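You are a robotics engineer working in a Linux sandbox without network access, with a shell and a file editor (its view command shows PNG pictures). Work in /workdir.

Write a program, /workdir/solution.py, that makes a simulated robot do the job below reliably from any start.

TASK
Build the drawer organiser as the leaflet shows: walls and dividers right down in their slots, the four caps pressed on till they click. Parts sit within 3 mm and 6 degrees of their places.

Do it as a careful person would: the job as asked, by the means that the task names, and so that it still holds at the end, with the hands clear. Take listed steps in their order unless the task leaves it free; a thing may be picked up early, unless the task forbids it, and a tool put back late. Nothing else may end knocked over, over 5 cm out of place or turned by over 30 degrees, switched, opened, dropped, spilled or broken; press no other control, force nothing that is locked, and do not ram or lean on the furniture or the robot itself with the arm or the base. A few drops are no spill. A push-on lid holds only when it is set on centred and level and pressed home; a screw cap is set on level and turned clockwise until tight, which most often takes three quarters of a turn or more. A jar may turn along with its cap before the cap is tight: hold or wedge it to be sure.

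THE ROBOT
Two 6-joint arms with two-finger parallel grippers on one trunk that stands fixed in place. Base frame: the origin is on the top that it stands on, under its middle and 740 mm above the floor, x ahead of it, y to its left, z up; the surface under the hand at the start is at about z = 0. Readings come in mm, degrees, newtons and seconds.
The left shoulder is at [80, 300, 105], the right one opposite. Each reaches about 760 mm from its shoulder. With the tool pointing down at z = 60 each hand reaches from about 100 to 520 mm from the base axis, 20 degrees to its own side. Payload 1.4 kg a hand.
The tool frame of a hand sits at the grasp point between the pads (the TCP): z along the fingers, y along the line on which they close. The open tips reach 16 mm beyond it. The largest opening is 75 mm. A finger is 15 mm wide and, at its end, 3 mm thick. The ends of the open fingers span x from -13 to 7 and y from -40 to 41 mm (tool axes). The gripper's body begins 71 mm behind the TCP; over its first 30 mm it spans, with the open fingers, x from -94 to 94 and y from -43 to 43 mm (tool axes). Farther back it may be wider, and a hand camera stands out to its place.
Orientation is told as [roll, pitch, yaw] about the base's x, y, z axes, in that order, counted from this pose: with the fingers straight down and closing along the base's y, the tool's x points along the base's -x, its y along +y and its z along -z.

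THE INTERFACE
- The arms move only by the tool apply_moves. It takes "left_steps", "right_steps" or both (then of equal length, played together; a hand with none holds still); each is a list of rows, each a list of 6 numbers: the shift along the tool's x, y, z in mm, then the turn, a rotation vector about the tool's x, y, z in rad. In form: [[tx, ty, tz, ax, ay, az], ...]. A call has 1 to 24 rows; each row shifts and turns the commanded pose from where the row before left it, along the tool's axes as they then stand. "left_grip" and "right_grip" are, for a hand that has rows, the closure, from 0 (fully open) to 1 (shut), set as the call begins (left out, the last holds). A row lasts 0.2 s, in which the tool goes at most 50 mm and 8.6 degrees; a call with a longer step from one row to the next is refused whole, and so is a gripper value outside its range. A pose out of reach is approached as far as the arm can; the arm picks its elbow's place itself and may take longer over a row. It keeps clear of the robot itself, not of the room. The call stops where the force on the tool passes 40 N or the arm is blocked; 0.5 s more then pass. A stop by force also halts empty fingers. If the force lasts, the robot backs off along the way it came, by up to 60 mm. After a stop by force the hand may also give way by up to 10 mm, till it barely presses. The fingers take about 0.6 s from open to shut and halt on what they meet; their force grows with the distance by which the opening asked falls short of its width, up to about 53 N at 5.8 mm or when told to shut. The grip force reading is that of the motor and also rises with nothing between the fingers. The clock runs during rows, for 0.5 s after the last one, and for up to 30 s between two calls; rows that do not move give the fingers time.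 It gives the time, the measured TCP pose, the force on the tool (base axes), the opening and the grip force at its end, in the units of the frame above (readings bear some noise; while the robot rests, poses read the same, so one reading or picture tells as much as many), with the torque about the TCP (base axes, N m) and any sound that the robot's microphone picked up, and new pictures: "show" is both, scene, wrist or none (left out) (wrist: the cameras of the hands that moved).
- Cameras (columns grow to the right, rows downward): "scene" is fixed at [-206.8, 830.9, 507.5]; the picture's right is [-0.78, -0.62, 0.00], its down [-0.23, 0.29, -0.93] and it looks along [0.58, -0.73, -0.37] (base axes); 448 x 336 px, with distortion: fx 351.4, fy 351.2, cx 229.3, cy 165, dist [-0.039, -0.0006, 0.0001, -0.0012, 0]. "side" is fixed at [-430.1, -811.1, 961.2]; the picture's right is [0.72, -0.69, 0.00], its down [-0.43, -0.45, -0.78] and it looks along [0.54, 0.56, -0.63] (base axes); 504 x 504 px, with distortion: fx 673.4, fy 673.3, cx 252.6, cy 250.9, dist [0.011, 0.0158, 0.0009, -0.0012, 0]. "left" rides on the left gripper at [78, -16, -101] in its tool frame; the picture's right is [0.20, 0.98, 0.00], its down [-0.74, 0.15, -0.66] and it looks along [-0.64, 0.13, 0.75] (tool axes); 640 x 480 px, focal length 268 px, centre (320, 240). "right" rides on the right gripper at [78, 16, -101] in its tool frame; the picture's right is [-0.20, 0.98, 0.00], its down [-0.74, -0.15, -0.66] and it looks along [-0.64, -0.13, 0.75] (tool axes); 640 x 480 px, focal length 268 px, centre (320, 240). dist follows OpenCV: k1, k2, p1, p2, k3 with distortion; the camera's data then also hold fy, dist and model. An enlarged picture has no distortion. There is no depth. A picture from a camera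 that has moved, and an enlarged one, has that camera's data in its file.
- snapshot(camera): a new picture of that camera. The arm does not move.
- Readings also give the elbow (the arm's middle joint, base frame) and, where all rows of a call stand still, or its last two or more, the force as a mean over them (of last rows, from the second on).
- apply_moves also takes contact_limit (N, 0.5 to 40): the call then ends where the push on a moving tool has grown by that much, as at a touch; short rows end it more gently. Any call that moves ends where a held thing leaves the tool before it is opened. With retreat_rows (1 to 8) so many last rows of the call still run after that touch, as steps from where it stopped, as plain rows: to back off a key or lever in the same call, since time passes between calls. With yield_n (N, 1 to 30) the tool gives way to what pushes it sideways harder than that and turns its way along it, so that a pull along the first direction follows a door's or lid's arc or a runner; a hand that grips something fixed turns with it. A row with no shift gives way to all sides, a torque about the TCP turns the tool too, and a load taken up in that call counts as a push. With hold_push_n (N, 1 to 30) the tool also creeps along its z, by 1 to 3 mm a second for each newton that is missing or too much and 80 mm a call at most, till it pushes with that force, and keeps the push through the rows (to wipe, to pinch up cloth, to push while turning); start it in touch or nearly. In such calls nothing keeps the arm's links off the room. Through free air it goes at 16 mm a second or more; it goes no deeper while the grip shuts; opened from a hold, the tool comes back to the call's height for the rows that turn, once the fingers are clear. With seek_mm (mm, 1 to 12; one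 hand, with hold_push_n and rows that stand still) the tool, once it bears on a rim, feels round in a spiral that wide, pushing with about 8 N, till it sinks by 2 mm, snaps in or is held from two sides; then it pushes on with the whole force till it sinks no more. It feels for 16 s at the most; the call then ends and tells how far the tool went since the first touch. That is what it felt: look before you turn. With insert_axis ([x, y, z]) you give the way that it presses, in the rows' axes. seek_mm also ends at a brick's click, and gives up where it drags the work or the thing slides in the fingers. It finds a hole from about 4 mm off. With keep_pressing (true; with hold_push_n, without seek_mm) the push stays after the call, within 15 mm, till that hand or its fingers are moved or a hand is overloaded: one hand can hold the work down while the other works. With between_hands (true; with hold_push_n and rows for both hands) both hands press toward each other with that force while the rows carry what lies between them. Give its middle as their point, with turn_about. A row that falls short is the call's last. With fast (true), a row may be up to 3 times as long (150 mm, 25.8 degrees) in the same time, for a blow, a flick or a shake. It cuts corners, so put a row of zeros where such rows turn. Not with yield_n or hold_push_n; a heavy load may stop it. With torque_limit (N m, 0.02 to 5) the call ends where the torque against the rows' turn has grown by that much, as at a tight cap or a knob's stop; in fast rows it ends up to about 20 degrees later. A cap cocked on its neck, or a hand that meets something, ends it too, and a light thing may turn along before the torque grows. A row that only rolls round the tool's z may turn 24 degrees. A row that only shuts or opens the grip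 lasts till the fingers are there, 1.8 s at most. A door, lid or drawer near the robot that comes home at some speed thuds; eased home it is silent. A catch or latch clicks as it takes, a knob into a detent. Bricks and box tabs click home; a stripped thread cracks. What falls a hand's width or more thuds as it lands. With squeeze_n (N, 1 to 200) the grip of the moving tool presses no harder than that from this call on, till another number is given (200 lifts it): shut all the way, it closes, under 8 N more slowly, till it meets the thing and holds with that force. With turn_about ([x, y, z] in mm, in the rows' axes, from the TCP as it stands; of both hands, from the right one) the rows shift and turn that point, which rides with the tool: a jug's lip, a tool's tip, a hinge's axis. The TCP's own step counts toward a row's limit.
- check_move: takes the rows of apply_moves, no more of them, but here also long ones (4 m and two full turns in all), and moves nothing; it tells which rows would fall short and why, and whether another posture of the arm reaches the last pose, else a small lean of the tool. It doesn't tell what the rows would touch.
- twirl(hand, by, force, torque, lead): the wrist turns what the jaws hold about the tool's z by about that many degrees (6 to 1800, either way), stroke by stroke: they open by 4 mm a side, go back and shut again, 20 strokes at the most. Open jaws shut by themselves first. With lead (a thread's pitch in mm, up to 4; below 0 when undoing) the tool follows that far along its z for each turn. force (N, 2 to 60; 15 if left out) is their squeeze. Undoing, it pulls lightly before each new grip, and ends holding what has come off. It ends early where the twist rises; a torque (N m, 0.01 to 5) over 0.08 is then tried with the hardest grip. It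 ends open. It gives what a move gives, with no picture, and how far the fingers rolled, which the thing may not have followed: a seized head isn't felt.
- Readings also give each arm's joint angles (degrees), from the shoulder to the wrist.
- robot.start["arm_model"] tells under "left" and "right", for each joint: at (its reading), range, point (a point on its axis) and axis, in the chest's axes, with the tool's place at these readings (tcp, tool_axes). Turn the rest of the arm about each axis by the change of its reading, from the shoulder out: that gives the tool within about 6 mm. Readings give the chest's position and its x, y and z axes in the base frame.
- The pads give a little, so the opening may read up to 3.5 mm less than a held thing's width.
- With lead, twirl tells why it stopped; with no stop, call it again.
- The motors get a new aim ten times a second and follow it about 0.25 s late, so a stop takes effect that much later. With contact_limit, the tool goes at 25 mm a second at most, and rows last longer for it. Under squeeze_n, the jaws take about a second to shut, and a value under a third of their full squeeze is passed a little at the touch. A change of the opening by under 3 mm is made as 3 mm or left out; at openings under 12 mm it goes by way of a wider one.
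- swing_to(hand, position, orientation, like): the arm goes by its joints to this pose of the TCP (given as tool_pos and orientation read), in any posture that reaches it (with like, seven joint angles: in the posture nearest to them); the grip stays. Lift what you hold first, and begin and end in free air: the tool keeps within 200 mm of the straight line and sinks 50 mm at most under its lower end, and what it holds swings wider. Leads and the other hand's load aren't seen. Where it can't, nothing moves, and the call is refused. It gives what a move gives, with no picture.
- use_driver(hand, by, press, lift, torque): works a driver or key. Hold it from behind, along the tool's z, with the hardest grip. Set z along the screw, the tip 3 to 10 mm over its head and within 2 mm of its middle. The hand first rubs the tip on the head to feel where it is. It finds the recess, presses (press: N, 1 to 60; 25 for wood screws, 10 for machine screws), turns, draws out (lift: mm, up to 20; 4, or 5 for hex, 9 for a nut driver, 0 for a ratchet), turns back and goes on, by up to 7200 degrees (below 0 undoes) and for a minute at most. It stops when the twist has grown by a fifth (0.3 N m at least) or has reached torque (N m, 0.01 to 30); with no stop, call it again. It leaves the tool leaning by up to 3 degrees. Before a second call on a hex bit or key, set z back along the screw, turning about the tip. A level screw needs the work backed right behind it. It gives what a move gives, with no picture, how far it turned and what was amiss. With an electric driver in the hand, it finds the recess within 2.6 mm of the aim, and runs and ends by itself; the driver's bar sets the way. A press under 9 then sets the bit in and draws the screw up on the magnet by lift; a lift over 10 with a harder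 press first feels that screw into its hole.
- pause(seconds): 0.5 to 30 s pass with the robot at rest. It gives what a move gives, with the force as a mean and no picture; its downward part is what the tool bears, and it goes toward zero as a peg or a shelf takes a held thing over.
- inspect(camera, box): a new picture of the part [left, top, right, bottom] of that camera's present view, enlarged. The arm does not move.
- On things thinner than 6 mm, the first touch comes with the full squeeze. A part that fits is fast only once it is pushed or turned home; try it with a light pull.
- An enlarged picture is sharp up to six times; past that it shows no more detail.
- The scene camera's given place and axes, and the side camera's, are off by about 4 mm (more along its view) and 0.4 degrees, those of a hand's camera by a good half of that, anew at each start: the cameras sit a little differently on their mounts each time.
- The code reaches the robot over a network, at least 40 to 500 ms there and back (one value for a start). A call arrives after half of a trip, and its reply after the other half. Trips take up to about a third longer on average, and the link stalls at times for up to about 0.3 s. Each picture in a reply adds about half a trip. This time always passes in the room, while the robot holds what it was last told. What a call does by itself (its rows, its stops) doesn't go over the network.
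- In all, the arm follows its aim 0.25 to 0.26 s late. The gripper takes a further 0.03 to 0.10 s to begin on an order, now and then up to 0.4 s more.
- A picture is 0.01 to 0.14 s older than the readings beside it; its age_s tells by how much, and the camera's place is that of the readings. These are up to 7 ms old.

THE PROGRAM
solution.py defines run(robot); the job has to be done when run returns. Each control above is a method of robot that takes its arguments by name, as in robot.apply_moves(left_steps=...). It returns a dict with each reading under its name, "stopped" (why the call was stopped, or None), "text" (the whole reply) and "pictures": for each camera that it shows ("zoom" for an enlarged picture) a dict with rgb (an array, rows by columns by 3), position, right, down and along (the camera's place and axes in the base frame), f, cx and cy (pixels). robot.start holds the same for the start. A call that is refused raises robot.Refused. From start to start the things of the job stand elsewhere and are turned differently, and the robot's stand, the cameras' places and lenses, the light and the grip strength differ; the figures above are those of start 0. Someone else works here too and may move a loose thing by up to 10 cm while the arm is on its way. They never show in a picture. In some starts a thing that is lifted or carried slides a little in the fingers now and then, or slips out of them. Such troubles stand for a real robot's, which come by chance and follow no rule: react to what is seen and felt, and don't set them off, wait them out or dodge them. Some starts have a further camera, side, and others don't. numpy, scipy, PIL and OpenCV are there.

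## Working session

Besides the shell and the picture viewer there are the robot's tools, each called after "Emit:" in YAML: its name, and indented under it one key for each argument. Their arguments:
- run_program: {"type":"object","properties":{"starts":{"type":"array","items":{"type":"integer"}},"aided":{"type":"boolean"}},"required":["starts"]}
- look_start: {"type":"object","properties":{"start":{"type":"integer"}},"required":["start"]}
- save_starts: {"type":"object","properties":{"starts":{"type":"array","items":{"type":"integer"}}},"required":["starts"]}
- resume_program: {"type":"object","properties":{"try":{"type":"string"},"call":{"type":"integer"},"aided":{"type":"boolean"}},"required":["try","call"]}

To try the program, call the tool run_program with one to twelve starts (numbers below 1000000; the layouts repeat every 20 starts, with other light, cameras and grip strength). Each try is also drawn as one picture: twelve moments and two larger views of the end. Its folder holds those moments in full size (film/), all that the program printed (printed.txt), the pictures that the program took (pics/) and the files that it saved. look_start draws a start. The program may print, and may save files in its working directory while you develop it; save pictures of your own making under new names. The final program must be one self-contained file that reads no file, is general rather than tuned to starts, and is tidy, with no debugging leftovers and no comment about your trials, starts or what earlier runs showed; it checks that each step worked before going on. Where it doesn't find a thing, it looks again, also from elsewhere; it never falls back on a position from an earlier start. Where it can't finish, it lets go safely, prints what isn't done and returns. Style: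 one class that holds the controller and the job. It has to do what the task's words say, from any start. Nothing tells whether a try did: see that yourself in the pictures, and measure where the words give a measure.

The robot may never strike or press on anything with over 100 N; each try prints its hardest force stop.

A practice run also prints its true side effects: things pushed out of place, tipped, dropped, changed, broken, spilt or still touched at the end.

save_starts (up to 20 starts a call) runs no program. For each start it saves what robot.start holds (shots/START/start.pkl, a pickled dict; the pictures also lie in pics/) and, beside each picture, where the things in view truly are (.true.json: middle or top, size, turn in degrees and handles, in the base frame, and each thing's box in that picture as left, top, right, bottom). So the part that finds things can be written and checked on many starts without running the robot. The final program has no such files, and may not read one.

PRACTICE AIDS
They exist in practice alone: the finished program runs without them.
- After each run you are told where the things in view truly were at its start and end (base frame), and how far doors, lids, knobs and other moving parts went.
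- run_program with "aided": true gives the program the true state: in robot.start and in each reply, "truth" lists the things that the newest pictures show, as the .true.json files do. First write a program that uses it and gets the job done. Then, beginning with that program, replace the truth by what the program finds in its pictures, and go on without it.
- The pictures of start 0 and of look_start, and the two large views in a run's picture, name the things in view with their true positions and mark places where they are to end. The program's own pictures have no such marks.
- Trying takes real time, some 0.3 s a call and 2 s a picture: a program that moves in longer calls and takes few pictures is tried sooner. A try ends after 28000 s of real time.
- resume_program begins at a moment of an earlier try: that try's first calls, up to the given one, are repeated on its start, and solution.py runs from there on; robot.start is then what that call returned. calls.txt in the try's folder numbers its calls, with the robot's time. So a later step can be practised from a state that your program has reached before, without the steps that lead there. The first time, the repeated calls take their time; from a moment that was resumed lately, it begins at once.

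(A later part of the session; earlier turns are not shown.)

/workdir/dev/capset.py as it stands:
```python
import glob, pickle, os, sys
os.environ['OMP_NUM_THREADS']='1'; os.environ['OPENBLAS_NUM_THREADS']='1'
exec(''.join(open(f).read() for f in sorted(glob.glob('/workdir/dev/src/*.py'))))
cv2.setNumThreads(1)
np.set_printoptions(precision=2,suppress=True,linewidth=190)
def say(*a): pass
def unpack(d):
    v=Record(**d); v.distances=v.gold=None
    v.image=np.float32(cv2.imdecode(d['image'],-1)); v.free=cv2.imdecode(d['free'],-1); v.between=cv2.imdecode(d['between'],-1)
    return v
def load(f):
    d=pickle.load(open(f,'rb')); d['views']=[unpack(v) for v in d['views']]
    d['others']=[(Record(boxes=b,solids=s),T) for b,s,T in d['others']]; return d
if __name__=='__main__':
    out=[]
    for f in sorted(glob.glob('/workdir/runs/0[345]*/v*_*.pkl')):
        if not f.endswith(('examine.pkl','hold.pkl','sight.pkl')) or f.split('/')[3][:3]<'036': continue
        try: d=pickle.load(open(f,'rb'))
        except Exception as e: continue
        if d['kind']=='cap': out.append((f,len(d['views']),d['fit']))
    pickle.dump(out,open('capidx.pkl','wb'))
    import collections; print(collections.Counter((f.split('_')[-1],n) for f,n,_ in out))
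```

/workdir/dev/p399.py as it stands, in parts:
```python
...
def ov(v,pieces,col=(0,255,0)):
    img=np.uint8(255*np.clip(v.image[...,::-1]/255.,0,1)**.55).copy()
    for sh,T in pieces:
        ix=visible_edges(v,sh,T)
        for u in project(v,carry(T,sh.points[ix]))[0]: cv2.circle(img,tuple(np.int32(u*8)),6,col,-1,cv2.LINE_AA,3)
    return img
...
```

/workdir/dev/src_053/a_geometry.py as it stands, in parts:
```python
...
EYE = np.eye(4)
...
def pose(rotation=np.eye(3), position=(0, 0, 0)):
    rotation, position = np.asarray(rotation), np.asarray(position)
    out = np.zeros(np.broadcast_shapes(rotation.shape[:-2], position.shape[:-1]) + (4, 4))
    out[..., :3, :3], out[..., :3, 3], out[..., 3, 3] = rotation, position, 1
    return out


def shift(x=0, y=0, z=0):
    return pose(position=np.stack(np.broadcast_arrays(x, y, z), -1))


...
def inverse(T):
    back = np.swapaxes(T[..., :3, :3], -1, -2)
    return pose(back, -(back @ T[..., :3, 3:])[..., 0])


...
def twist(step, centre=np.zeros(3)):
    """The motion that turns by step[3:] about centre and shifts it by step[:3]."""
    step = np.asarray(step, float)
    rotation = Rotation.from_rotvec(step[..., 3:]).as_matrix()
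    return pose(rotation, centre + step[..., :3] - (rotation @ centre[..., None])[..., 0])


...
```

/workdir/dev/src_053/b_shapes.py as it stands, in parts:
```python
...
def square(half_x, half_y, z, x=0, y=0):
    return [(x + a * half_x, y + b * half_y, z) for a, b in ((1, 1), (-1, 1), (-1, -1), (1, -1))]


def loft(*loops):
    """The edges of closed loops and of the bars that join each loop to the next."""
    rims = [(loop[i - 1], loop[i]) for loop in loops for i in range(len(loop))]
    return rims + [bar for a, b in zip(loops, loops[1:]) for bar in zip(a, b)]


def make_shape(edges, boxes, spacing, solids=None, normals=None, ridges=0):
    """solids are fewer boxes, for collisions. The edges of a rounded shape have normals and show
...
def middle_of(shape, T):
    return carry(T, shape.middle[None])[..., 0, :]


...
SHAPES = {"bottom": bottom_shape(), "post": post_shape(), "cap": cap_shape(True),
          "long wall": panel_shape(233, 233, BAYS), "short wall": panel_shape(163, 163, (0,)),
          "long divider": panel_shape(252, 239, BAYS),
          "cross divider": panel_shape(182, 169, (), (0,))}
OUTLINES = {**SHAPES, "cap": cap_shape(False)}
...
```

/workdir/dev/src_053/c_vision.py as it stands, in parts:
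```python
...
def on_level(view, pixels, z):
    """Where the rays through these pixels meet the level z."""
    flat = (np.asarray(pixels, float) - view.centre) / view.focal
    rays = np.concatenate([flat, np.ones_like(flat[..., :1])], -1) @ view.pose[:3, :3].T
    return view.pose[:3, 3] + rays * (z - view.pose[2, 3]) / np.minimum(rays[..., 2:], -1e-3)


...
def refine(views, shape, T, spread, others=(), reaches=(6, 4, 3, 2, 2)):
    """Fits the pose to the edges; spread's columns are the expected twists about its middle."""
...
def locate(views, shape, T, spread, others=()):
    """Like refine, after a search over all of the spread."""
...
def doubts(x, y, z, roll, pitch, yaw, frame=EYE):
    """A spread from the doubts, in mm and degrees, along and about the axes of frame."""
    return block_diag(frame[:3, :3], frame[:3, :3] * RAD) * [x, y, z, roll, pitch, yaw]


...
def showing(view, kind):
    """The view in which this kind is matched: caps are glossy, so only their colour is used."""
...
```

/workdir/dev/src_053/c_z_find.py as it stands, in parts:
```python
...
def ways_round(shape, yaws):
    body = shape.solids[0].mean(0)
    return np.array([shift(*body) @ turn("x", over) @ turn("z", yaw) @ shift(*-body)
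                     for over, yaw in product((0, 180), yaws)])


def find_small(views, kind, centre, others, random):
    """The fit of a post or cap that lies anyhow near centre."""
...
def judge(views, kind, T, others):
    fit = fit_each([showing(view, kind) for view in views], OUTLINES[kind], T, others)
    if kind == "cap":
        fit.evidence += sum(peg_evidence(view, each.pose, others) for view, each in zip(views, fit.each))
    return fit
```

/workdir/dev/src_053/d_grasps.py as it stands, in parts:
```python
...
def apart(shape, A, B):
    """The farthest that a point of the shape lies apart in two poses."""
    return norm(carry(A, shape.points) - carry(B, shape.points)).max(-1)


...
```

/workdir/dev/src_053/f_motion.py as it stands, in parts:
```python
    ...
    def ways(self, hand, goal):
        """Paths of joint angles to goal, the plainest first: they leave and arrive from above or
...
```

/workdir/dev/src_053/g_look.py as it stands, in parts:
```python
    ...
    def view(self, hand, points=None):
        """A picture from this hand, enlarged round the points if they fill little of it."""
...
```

View /workdir/dev/mont.png

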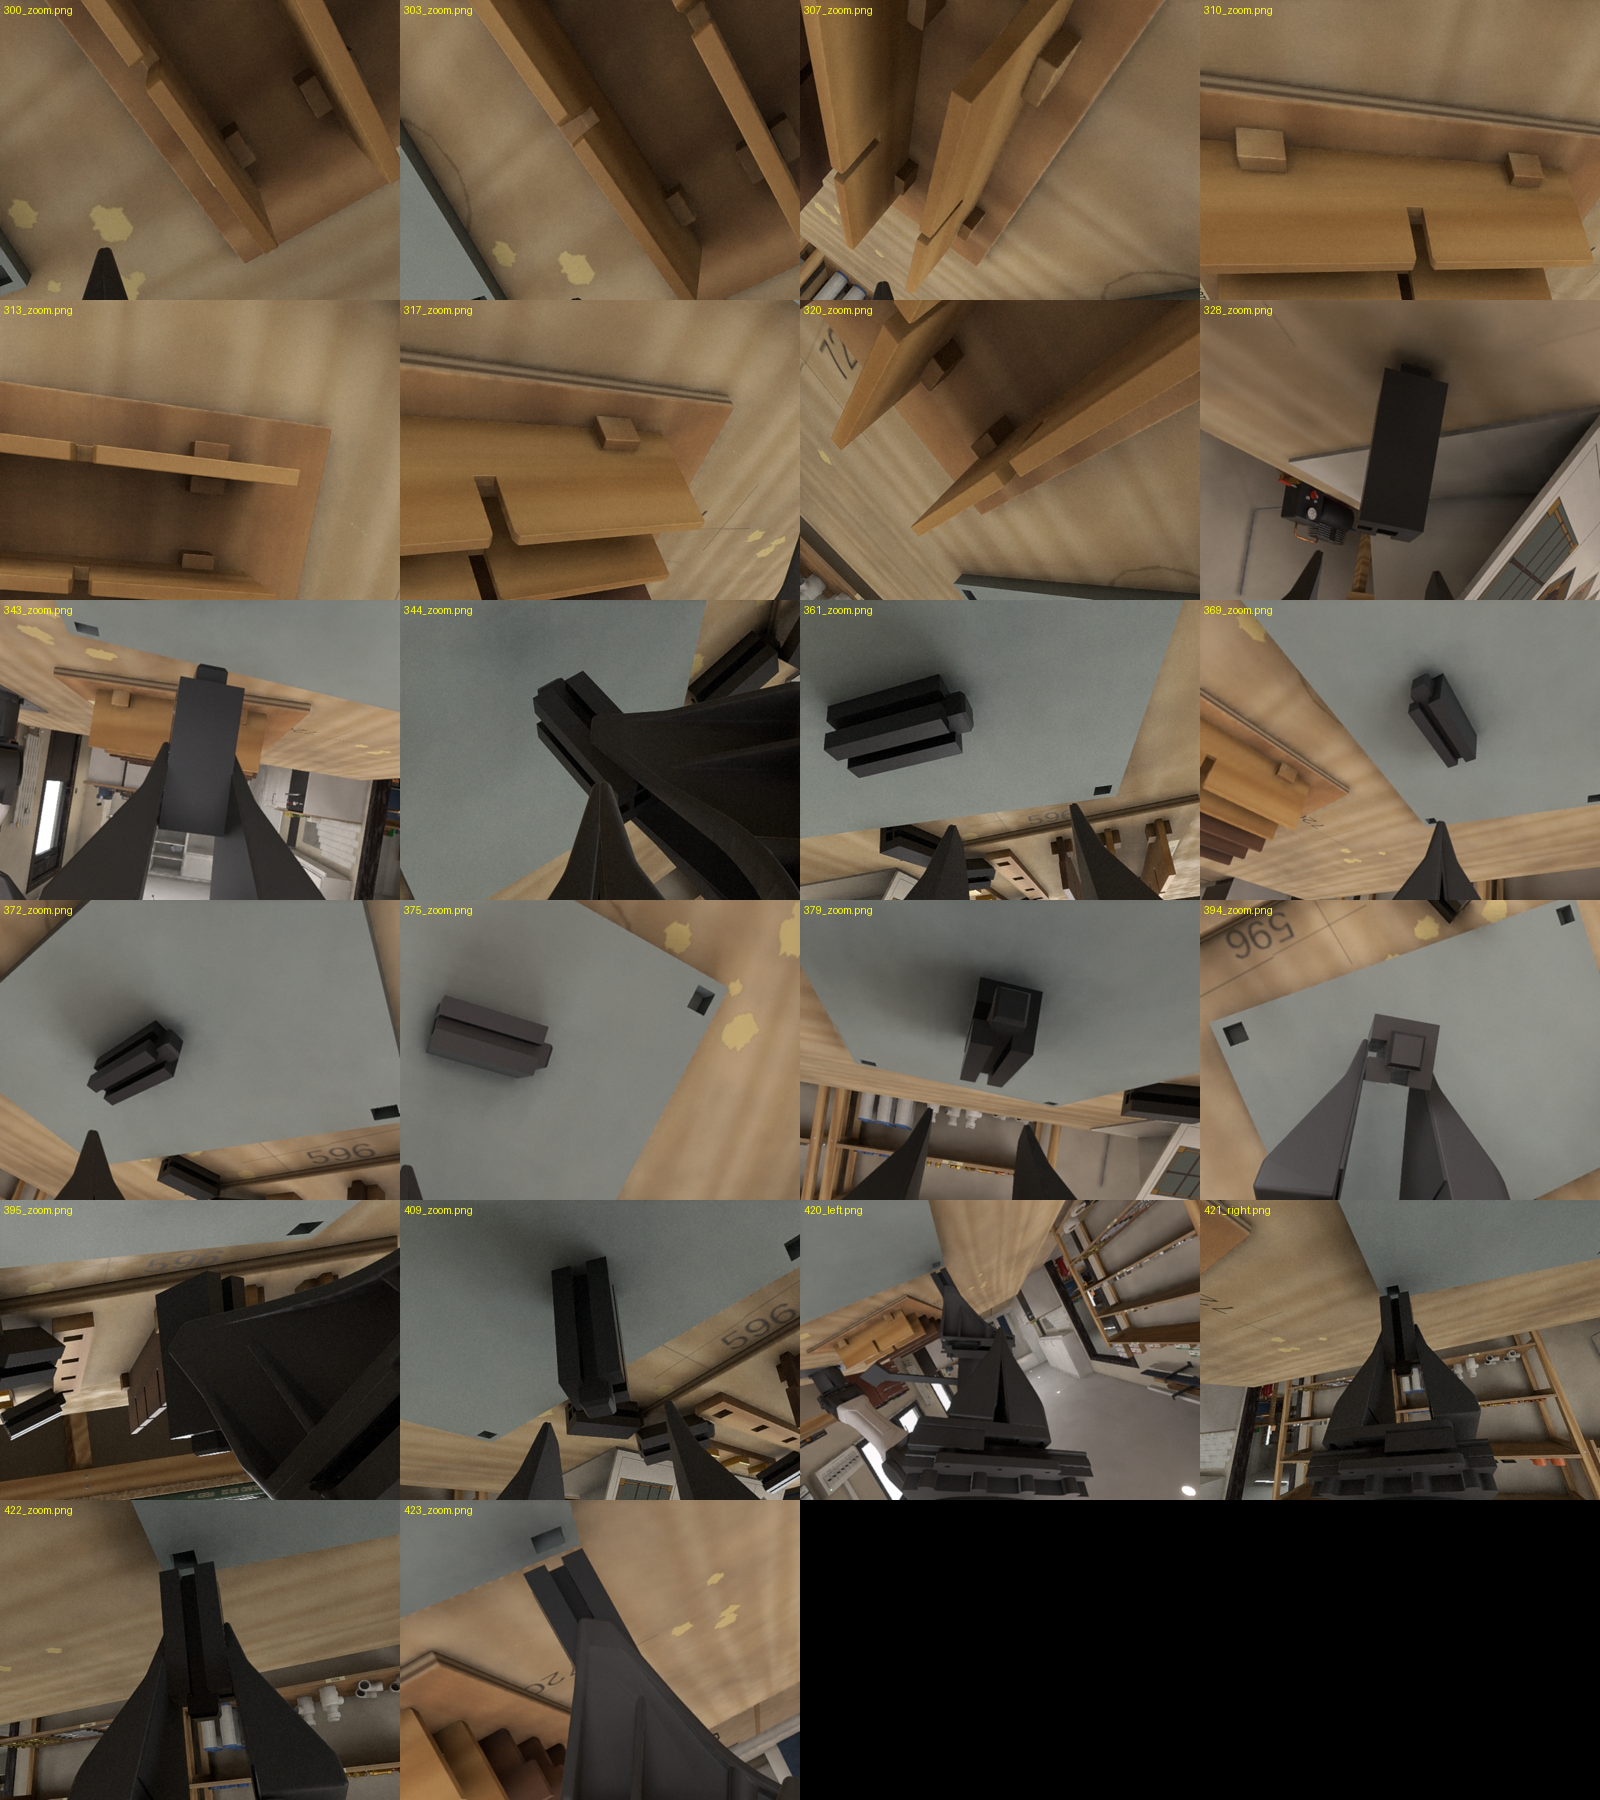

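```bash
cd /workdir/dev; cat > p399c.py <<'EOF'
exec(open('p399.py').read().rsplit('if __name__',1)[0])
vs,B,tint=pickle.load(open('p399.pkl','rb'))
sh=SHAPES['post']; ways=ways_round(sh,(0,90,180,270)); ims=[]; Ts=[]
for v,p in zip(vs,[(390,190),(215,260),(140,215)]):
    c=on_level(v,np.array([p]),24)[0]; best=None
    for seed in range(5):
        f=find_small([v],'post',c,[],np.random.default_rng(seed))
        f=refine([v],sh,f.pose,doubts(5,5,5,4,4,4),(),(8,6,4,3,2,2))
        print('  ',seed,middle_of(sh,f.pose),f.pose[:3,2],f.pose[:3,0],round(f.quality,2),f.count)
        if best is None or (f.quality-.3)*f.count>(best.quality-.3)*best.count: best=f
    Ts.append(best.pose)
    print(np.array([judge([v],'post',best.pose@w,[]).evidence for w in ways]))
    ims.append(ov(v,[(sh,best.pose)]))
cv2.imwrite('m.png',np.hstack(ims))
pickle.dump(Ts,open('p399c.pkl','wb'))
EOF
time python3 p399c.py
```

```text
   0 [356.82  40.57  18.62] [ 1.   -0.08  0.05] [-0.05 -0.01  1.  ] 0.81 245
   1 [356.82  40.57  18.62] [ 1.   -0.08  0.05] [-0.05 -0.01  1.  ] 0.8 245
   2 [356.81  40.58  18.63] [ 1.   -0.08  0.05] [-0.05 -0.01  1.  ] 0.81 245
   3 [356.81  40.57  18.62] [ 1.   -0.08  0.05] [-0.05 -0.01  1.  ] 0.8 245
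   4 [356.82  40.57  18.61] [ 1.   -0.08  0.05] [-0.05 -0.01  1.  ] 0.81 245
[123.49  76.87  59.72 106.58  87.18  37.81  54.11 102.85]
   0 [360.75  45.45  22.83] [ 0.99 -0.11  0.  ] [-0.01 -0.01  1.  ] 0.85 291
   1 [360.82  45.48  22.77] [ 0.99 -0.11  0.01] [-0.01 -0.01  1.  ] 0.85 287
   2 [360.75  45.45  22.83] [ 0.99 -0.11  0.  ] [-0.01 -0.01  1.  ] 0.85 291
   3 [360.84  45.49  22.75] [ 0.99 -0.11  0.01] [-0.01 -0.01  1.  ] 0.85 287
   4 [360.83  45.48  22.76] [ 0.99 -0.11  0.01] [-0.01 -0.01  1.  ] 0.85 287
[158.17 108.24  75.42 121.61 109.11  60.23  96.93 145.82]
   0 [361.12  49.11  27.61] [ 0.99 -0.1  -0.02] [0.02 0.02 1.  ] 0.79 214
   1 [360.87  49.14  27.72] [ 1.   -0.09  0.02] [ 0.09  1.   -0.03] 0.71 261
   2 [360.89  49.18  27.81] [ 1.   -0.09  0.02] [-0.02  0.03  1.  ] 0.82 221
   3 [360.88  49.17  27.78] [ 1.   -0.09  0.02] [-0.01  0.03  1.  ] 0.82 216
   4 [360.89  49.18  27.8 ] [ 1.   -0.09  0.02] [-0.02  0.03  1.  ] 0.82 221
[114.87  67.17  58.33 108.22  87.58  36.9   42.02  92.72]
real	0m4.615s
user	0m4.375s
sys	0m0.236s
```

View /workdir/dev/m.png

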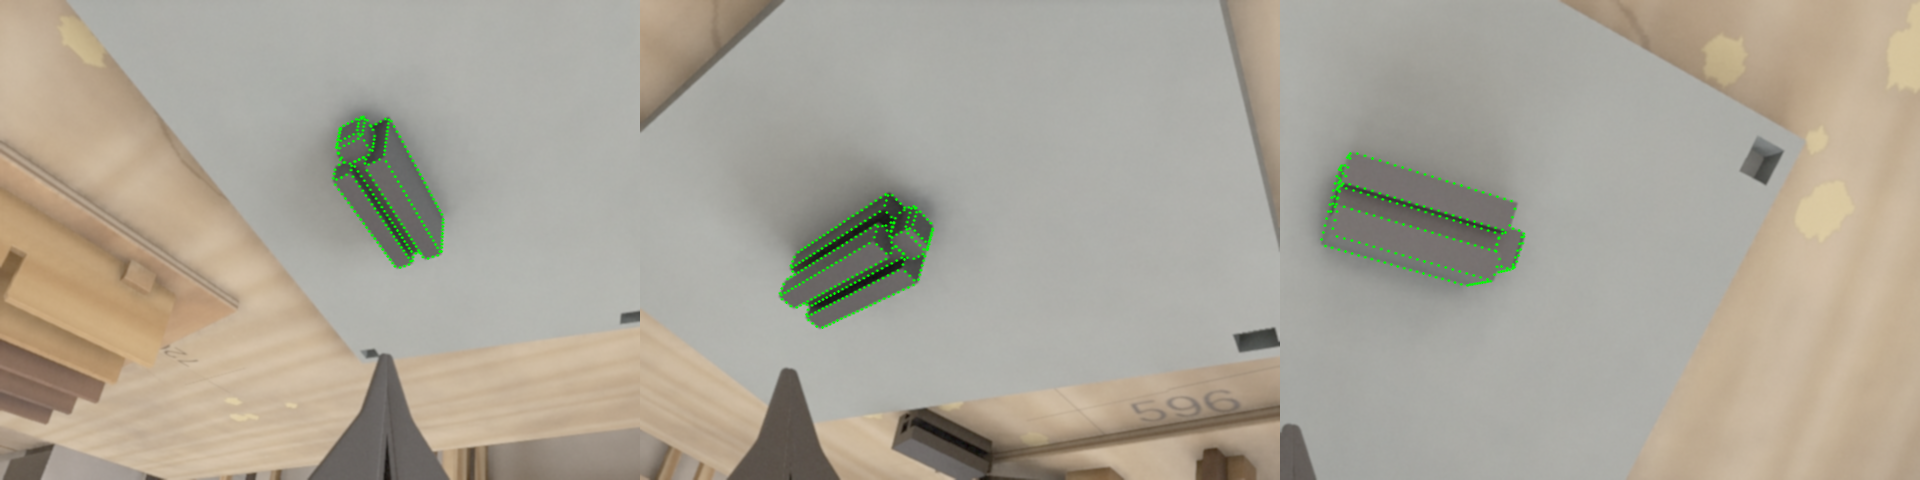

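```bash
cd /workdir/dev; cat > p399d.py <<'EOF'
exec(open('p399.py').read().rsplit('if __name__',1)[0])
from multiprocessing import Pool
vs,B,tint=pickle.load(open('p399.pkl','rb')); Ts=pickle.load(open('p399c.pkl','rb'))
sh=SHAPES['post']; ways=ways_round(sh,(0,90,180,270))
P=shift(360,44,24)@pose(Ts[1][:3,:3])@shift(z=-27.5)
for v,T in zip(vs,Ts): v.pose=P@inverse(T)@v.pose
base=[v.pose.copy() for v in vs]
def trial(a):
    s,seed=a; r=np.random.default_rng(seed)
    for v,b in zip(vs,base): v.pose=twist(r.normal(size=6)*[s,s,s,.004*s,.004*s,.004*s],P[:3,3])@b
    f=find_small(vs,'post',middle_of(sh,P)+r.normal(size=3)*[12,12,10],[(SHAPES['bottom'],B)],r)
    w=apart(sh,P@ways,f.pose); return s,w.argmin(),w.min(),f.quality,f.margin
if __name__=='__main__':
    with Pool(2) as p: R=np.array(p.map(trial,[(s,k) for s in (.3,.8,1.3,2) for k in range(40)]))
    for s in np.unique(R[:,0]):
        r=R[R[:,0]==s]; sure=(r[:,3]>.68)&(r[:,4]>20); bad=(r[:,1]>0)|(r[:,2]>5)
        print(s,'sure',sure.sum(),'bad',bad.sum(),'sure&bad',(sure&bad).sum(),'q',np.median(r[:,3]).round(2),'mg',np.percentile(r[:,4],[10,50,90]))
        print(r[bad])
EOF
time python3 p399d.py
```

```text
0.3 sure 40 bad 0 sure&bad 0 q 0.83 mg [51.9 55.8 59.5]
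[]
0.8 sure 23 bad 2 sure&bad 0 q 0.73 mg [32.03 46.88 59.5 ]
[[ 0.8   3.    9.05  0.36  5.6 ]
 [ 0.8   7.    1.    0.67 18.16]]
1.3 sure 10 bad 1 sure&bad 0 q 0.66 mg [20.82 38.94 53.71]
[[ 1.3   7.    3.7   0.58 21.19]]
2.0 sure 8 bad 9 sure&bad 0 q 0.57 mg [ 9.99 28.19 47.37]
[[ 2.    7.    4.62  0.56  1.68]
 [ 2.    0.    6.27  0.54 28.77]
 [ 2.    0.    9.18  0.38 19.59]
 [ 2.    7.   18.68  0.35  2.69]
 [ 2.    4.    6.65  0.35 12.57]
 [ 2.    7.   10.17  0.39 10.04]
 [ 2.    0.    5.05  0.56 14.3 ]
 [ 2.    7.   14.9   0.34  9.51]
 [ 2.    7.    2.17  0.61  8.26]]
real	0m57.197s
user	1m49.483s
sys	0m2.722s
```

```bash
cd /workdir/dev; cat > p399e.py <<'EOF'
exec(open('p399d.py').read().rsplit('def trial',1)[0])
def agreeing(views, kind, T, others):
    spread = doubts(1.5, 1.5, 1.5, .5, .5, .5)
    return [Record(**{**vars(view), "pose": T @ inverse(locate([showing(view,kind)], OUTLINES[kind], T, spread, others).pose) @ view.pose}) for view in views]
def decide(views, kind, poses, ways, others):
    best = max((judge(views, kind, T, others) for T in poses), key=lambda fit: fit.evidence)
    views = agreeing(views, kind, best.pose, others)
    fits = sorted([judge(views, kind, best.pose @ way, others) for way in [EYE, *ways]], key=lambda fit: -fit.evidence)
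    fits[0].margin = fits[0].evidence - fits[1].evidence
    return fits[0]
exec('def trial'+open('p399d.py').read().rsplit('def trial',1)[1])
EOF
time python3 p399e.py
```

```text
0.3 sure 40 bad 0 sure&bad 0 q 0.82 mg [52.53 55.1  56.61]
[]
0.8 sure 39 bad 1 sure&bad 0 q 0.82 mg [52.85 54.67 56.44]
[[ 0.8   0.    5.82  0.58 58.92]]
1.3 sure 39 bad 0 sure&bad 0 q 0.82 mg [52.04 54.61 57.19]
[]
2.0 sure 31 bad 6 sure&bad 1 q 0.82 mg [16.71 53.97 56.34]
[[ 2.    0.    6.25  0.82 54.99]
 [ 2.    0.    9.12  0.52 27.22]
 [ 2.    7.   18.55  0.36  2.99]
 [ 2.    3.    6.78  0.38  3.59]
 [ 2.    0.   10.04  0.44  4.54]
 [ 2.    7.   14.69  0.42 11.71]]
real	1m5.853s
user	2m6.450s
sys	0m2.971s
```

```bash
cd /workdir/dev; cat > posth.py <<'EOF'
exec(open('capset.py').read().split("if __name__")[0])
from multiprocessing import Pool
idx=[r for r in pickle.load(open('postidx.pkl','rb')) if r[0].endswith('hold.pkl')]
sh=SHAPES['post']; ways=ways_round(sh,(0,90,180,270))
def one(r):
    d=load(r[0]); T=d['fit']
    fits=[judge(d['views'],'post',T@w,d['others']) for w in ways]
    return r[0],len(d['views']),[f.evidence for f in fits],fits[0].quality,fits[0].count
if __name__=='__main__':
    print(load(idx[0][0]).keys(), type(idx[0][2]))
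    with Pool(2) as p: R=p.map(one,idx)
    pickle.dump(R,open('posth.pkl','wb'))
    for n in (1,2):
        E=np.array([r[2] for r in R if r[1]==n]); print(n,len(E))
        for k in range(1,8): print('  way',k,np.percentile(E[:,0]-E[:,k],[0,1,3,10,25,50,90]))
        print('  any flip',np.percentile(E[:,0]-E[:,4:].max(1),[0,1,3,10,25,50,90]))
EOF
time python3 posth.py
```

```text
dict_keys(['views', 'kind', 'prior', 'fit', 'others', 'truth', 'bottom', 'tools']) <class 'numpy.ndarray'>
1 77
  way 1 [-22.15 -19.14 -11.56   2.9    6.16  25.17  45.26]
  way 2 [11.16 11.81 15.53 26.45 36.97 44.79 60.54]
  way 3 [-9.31 -7.25 -4.41  3.28  9.73 25.39 40.79]
  way 4 [12.29 12.98 16.65 22.02 31.32 39.07 59.87]
  way 5 [21.   21.9  33.96 45.76 53.39 65.45 79.48]
  way 6 [-13.95  -1.65   7.38  16.94  25.85  39.16  66.41]
  way 7 [ 4.35  4.97  6.19  9.43 12.69 17.28 31.61]
  any flip [-13.95  -1.65   4.58   8.27  12.23  15.59  28.37]
2 454
  way 1 [-11.26   4.53   8.94  14.61  19.57  34.67  64.15]
  way 2 [14.44 29.13 42.84 52.75 61.39 72.86 95.95]
  way 3 [-18.55   2.38   4.94  10.82  17.47  34.85  63.15]
  way 4 [ 5.38 21.86 25.44 34.05 46.91 61.59 93.32]
  way 5 [ 35.24  46.19  62.63  72.52  84.64  97.48 124.27]
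  way 6 [14.31 22.53 29.28 40.2  48.28 61.87 94.09]
  way 7 [ 1.05  6.13 11.05 17.78 23.62 29.79 43.04]
  any flip [ 1.05  6.13 11.05 17.78 23.46 29.71 43.03]
real	0m35.014s
user	1m8.409s
sys	0m0.191s
```

```bash
cd /workdir/dev; cat > posth2.py <<'EOF'
exec(open('capset.py').read().split("if __name__")[0])
from multiprocessing import Pool
idx=pickle.load(open('postidx.pkl','rb'))
sh=SHAPES['post']; ways=ways_round(sh,(0,90,180,270))
pe=loft(square(6, 6, 0), square(6, 6, -7.5), square(4.5, 4.5, -9))
PP=make_shape(pe[4:], sh.boxes, 1)
def one(r):
    d=load(r[0]); T=d['fit']; out=[]
    for k,v in enumerate(d['views']):
        f=locate([v],sh,T,doubts(1.5,1.5,1.5,.5,.5,.5),d['others'])
        row=[k,f.quality,f.count]
        for w in (0,7):
            g=refine([v],PP,f.pose@ways[w],doubts(.2,.2,.2,.2,.2,.2),d['others'],(2,2))
            row+=[g.quality,g.count]
        out.append(row)
    return r[0],np.array(out)
if __name__=='__main__':
    with Pool(2) as p: R=p.map(one,idx)
    pickle.dump(R,open('posth2.pkl','wb'))
    for name,sel in (('own',lambda f,a:a[:1] if 'hold' in f else a[:0]),('witness',lambda f,a:a[1:] if 'hold' in f else a[:0]),('examine',lambda f,a:a if 'exam' in f else a[:0])):
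        A=np.vstack([sel(f,a) for f,a in R]); A=A[A[:,1]>.5]; print(name,len(A))
        P=[0,1,3,10,25,50,75,90,97,99,100]
        print('  true count',np.percentile(A[:,4],P)); print('  true q',np.percentile(A[A[:,4]>20,3],P))
        print('  flip count',np.percentile(A[:,6],P)); print('  flip q',np.percentile(A[A[:,6]>20,5],P))
EOF
time python3 posth2.py
```

```text
own 530
  true count [  0.    0.    0.    0.    0.    7.   42.   58.2 120.  120.  120. ]
  true q [0.2  0.34 0.37 0.5  0.59 0.71 0.79 0.85 0.89 0.9  0.94]
  flip count [  0.    0.    6.   47.9  66.  111.  111.  120.  120.  120.  121. ]
  flip q [0.   0.   0.01 0.02 0.05 0.09 0.13 0.17 0.25 0.32 0.39]
witness 453
  true count [ 0.    0.   15.12 36.   44.   52.   62.   66.   68.   70.   71.  ]
  true q [0.22 0.36 0.42 0.51 0.61 0.68 0.76 0.82 0.89 0.93 0.95]
  flip count [  0.   0.   0.   0.   0.   0.   9.  68. 101. 111. 117.]
  flip q [0.   0.   0.   0.02 0.03 0.05 0.1  0.15 0.22 0.26 0.42]
examine 1372
  true count [  0.    0.    0.    0.    0.    0.   32.   72.9 110.  117.  121. ]
  true q [0.   0.05 0.08 0.27 0.51 0.63 0.77 0.86 0.9  0.92 0.97]
  flip count [  0.     4.42   9.    45.1   99.   111.   120.   120.   121.   121.   122.  ]
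  flip q [0.   0.   0.01 0.02 0.04 0.08 0.13 0.18 0.25 0.3  0.9 ]
real	2m13.560s
user	4m13.761s
sys	0m8.285s
```

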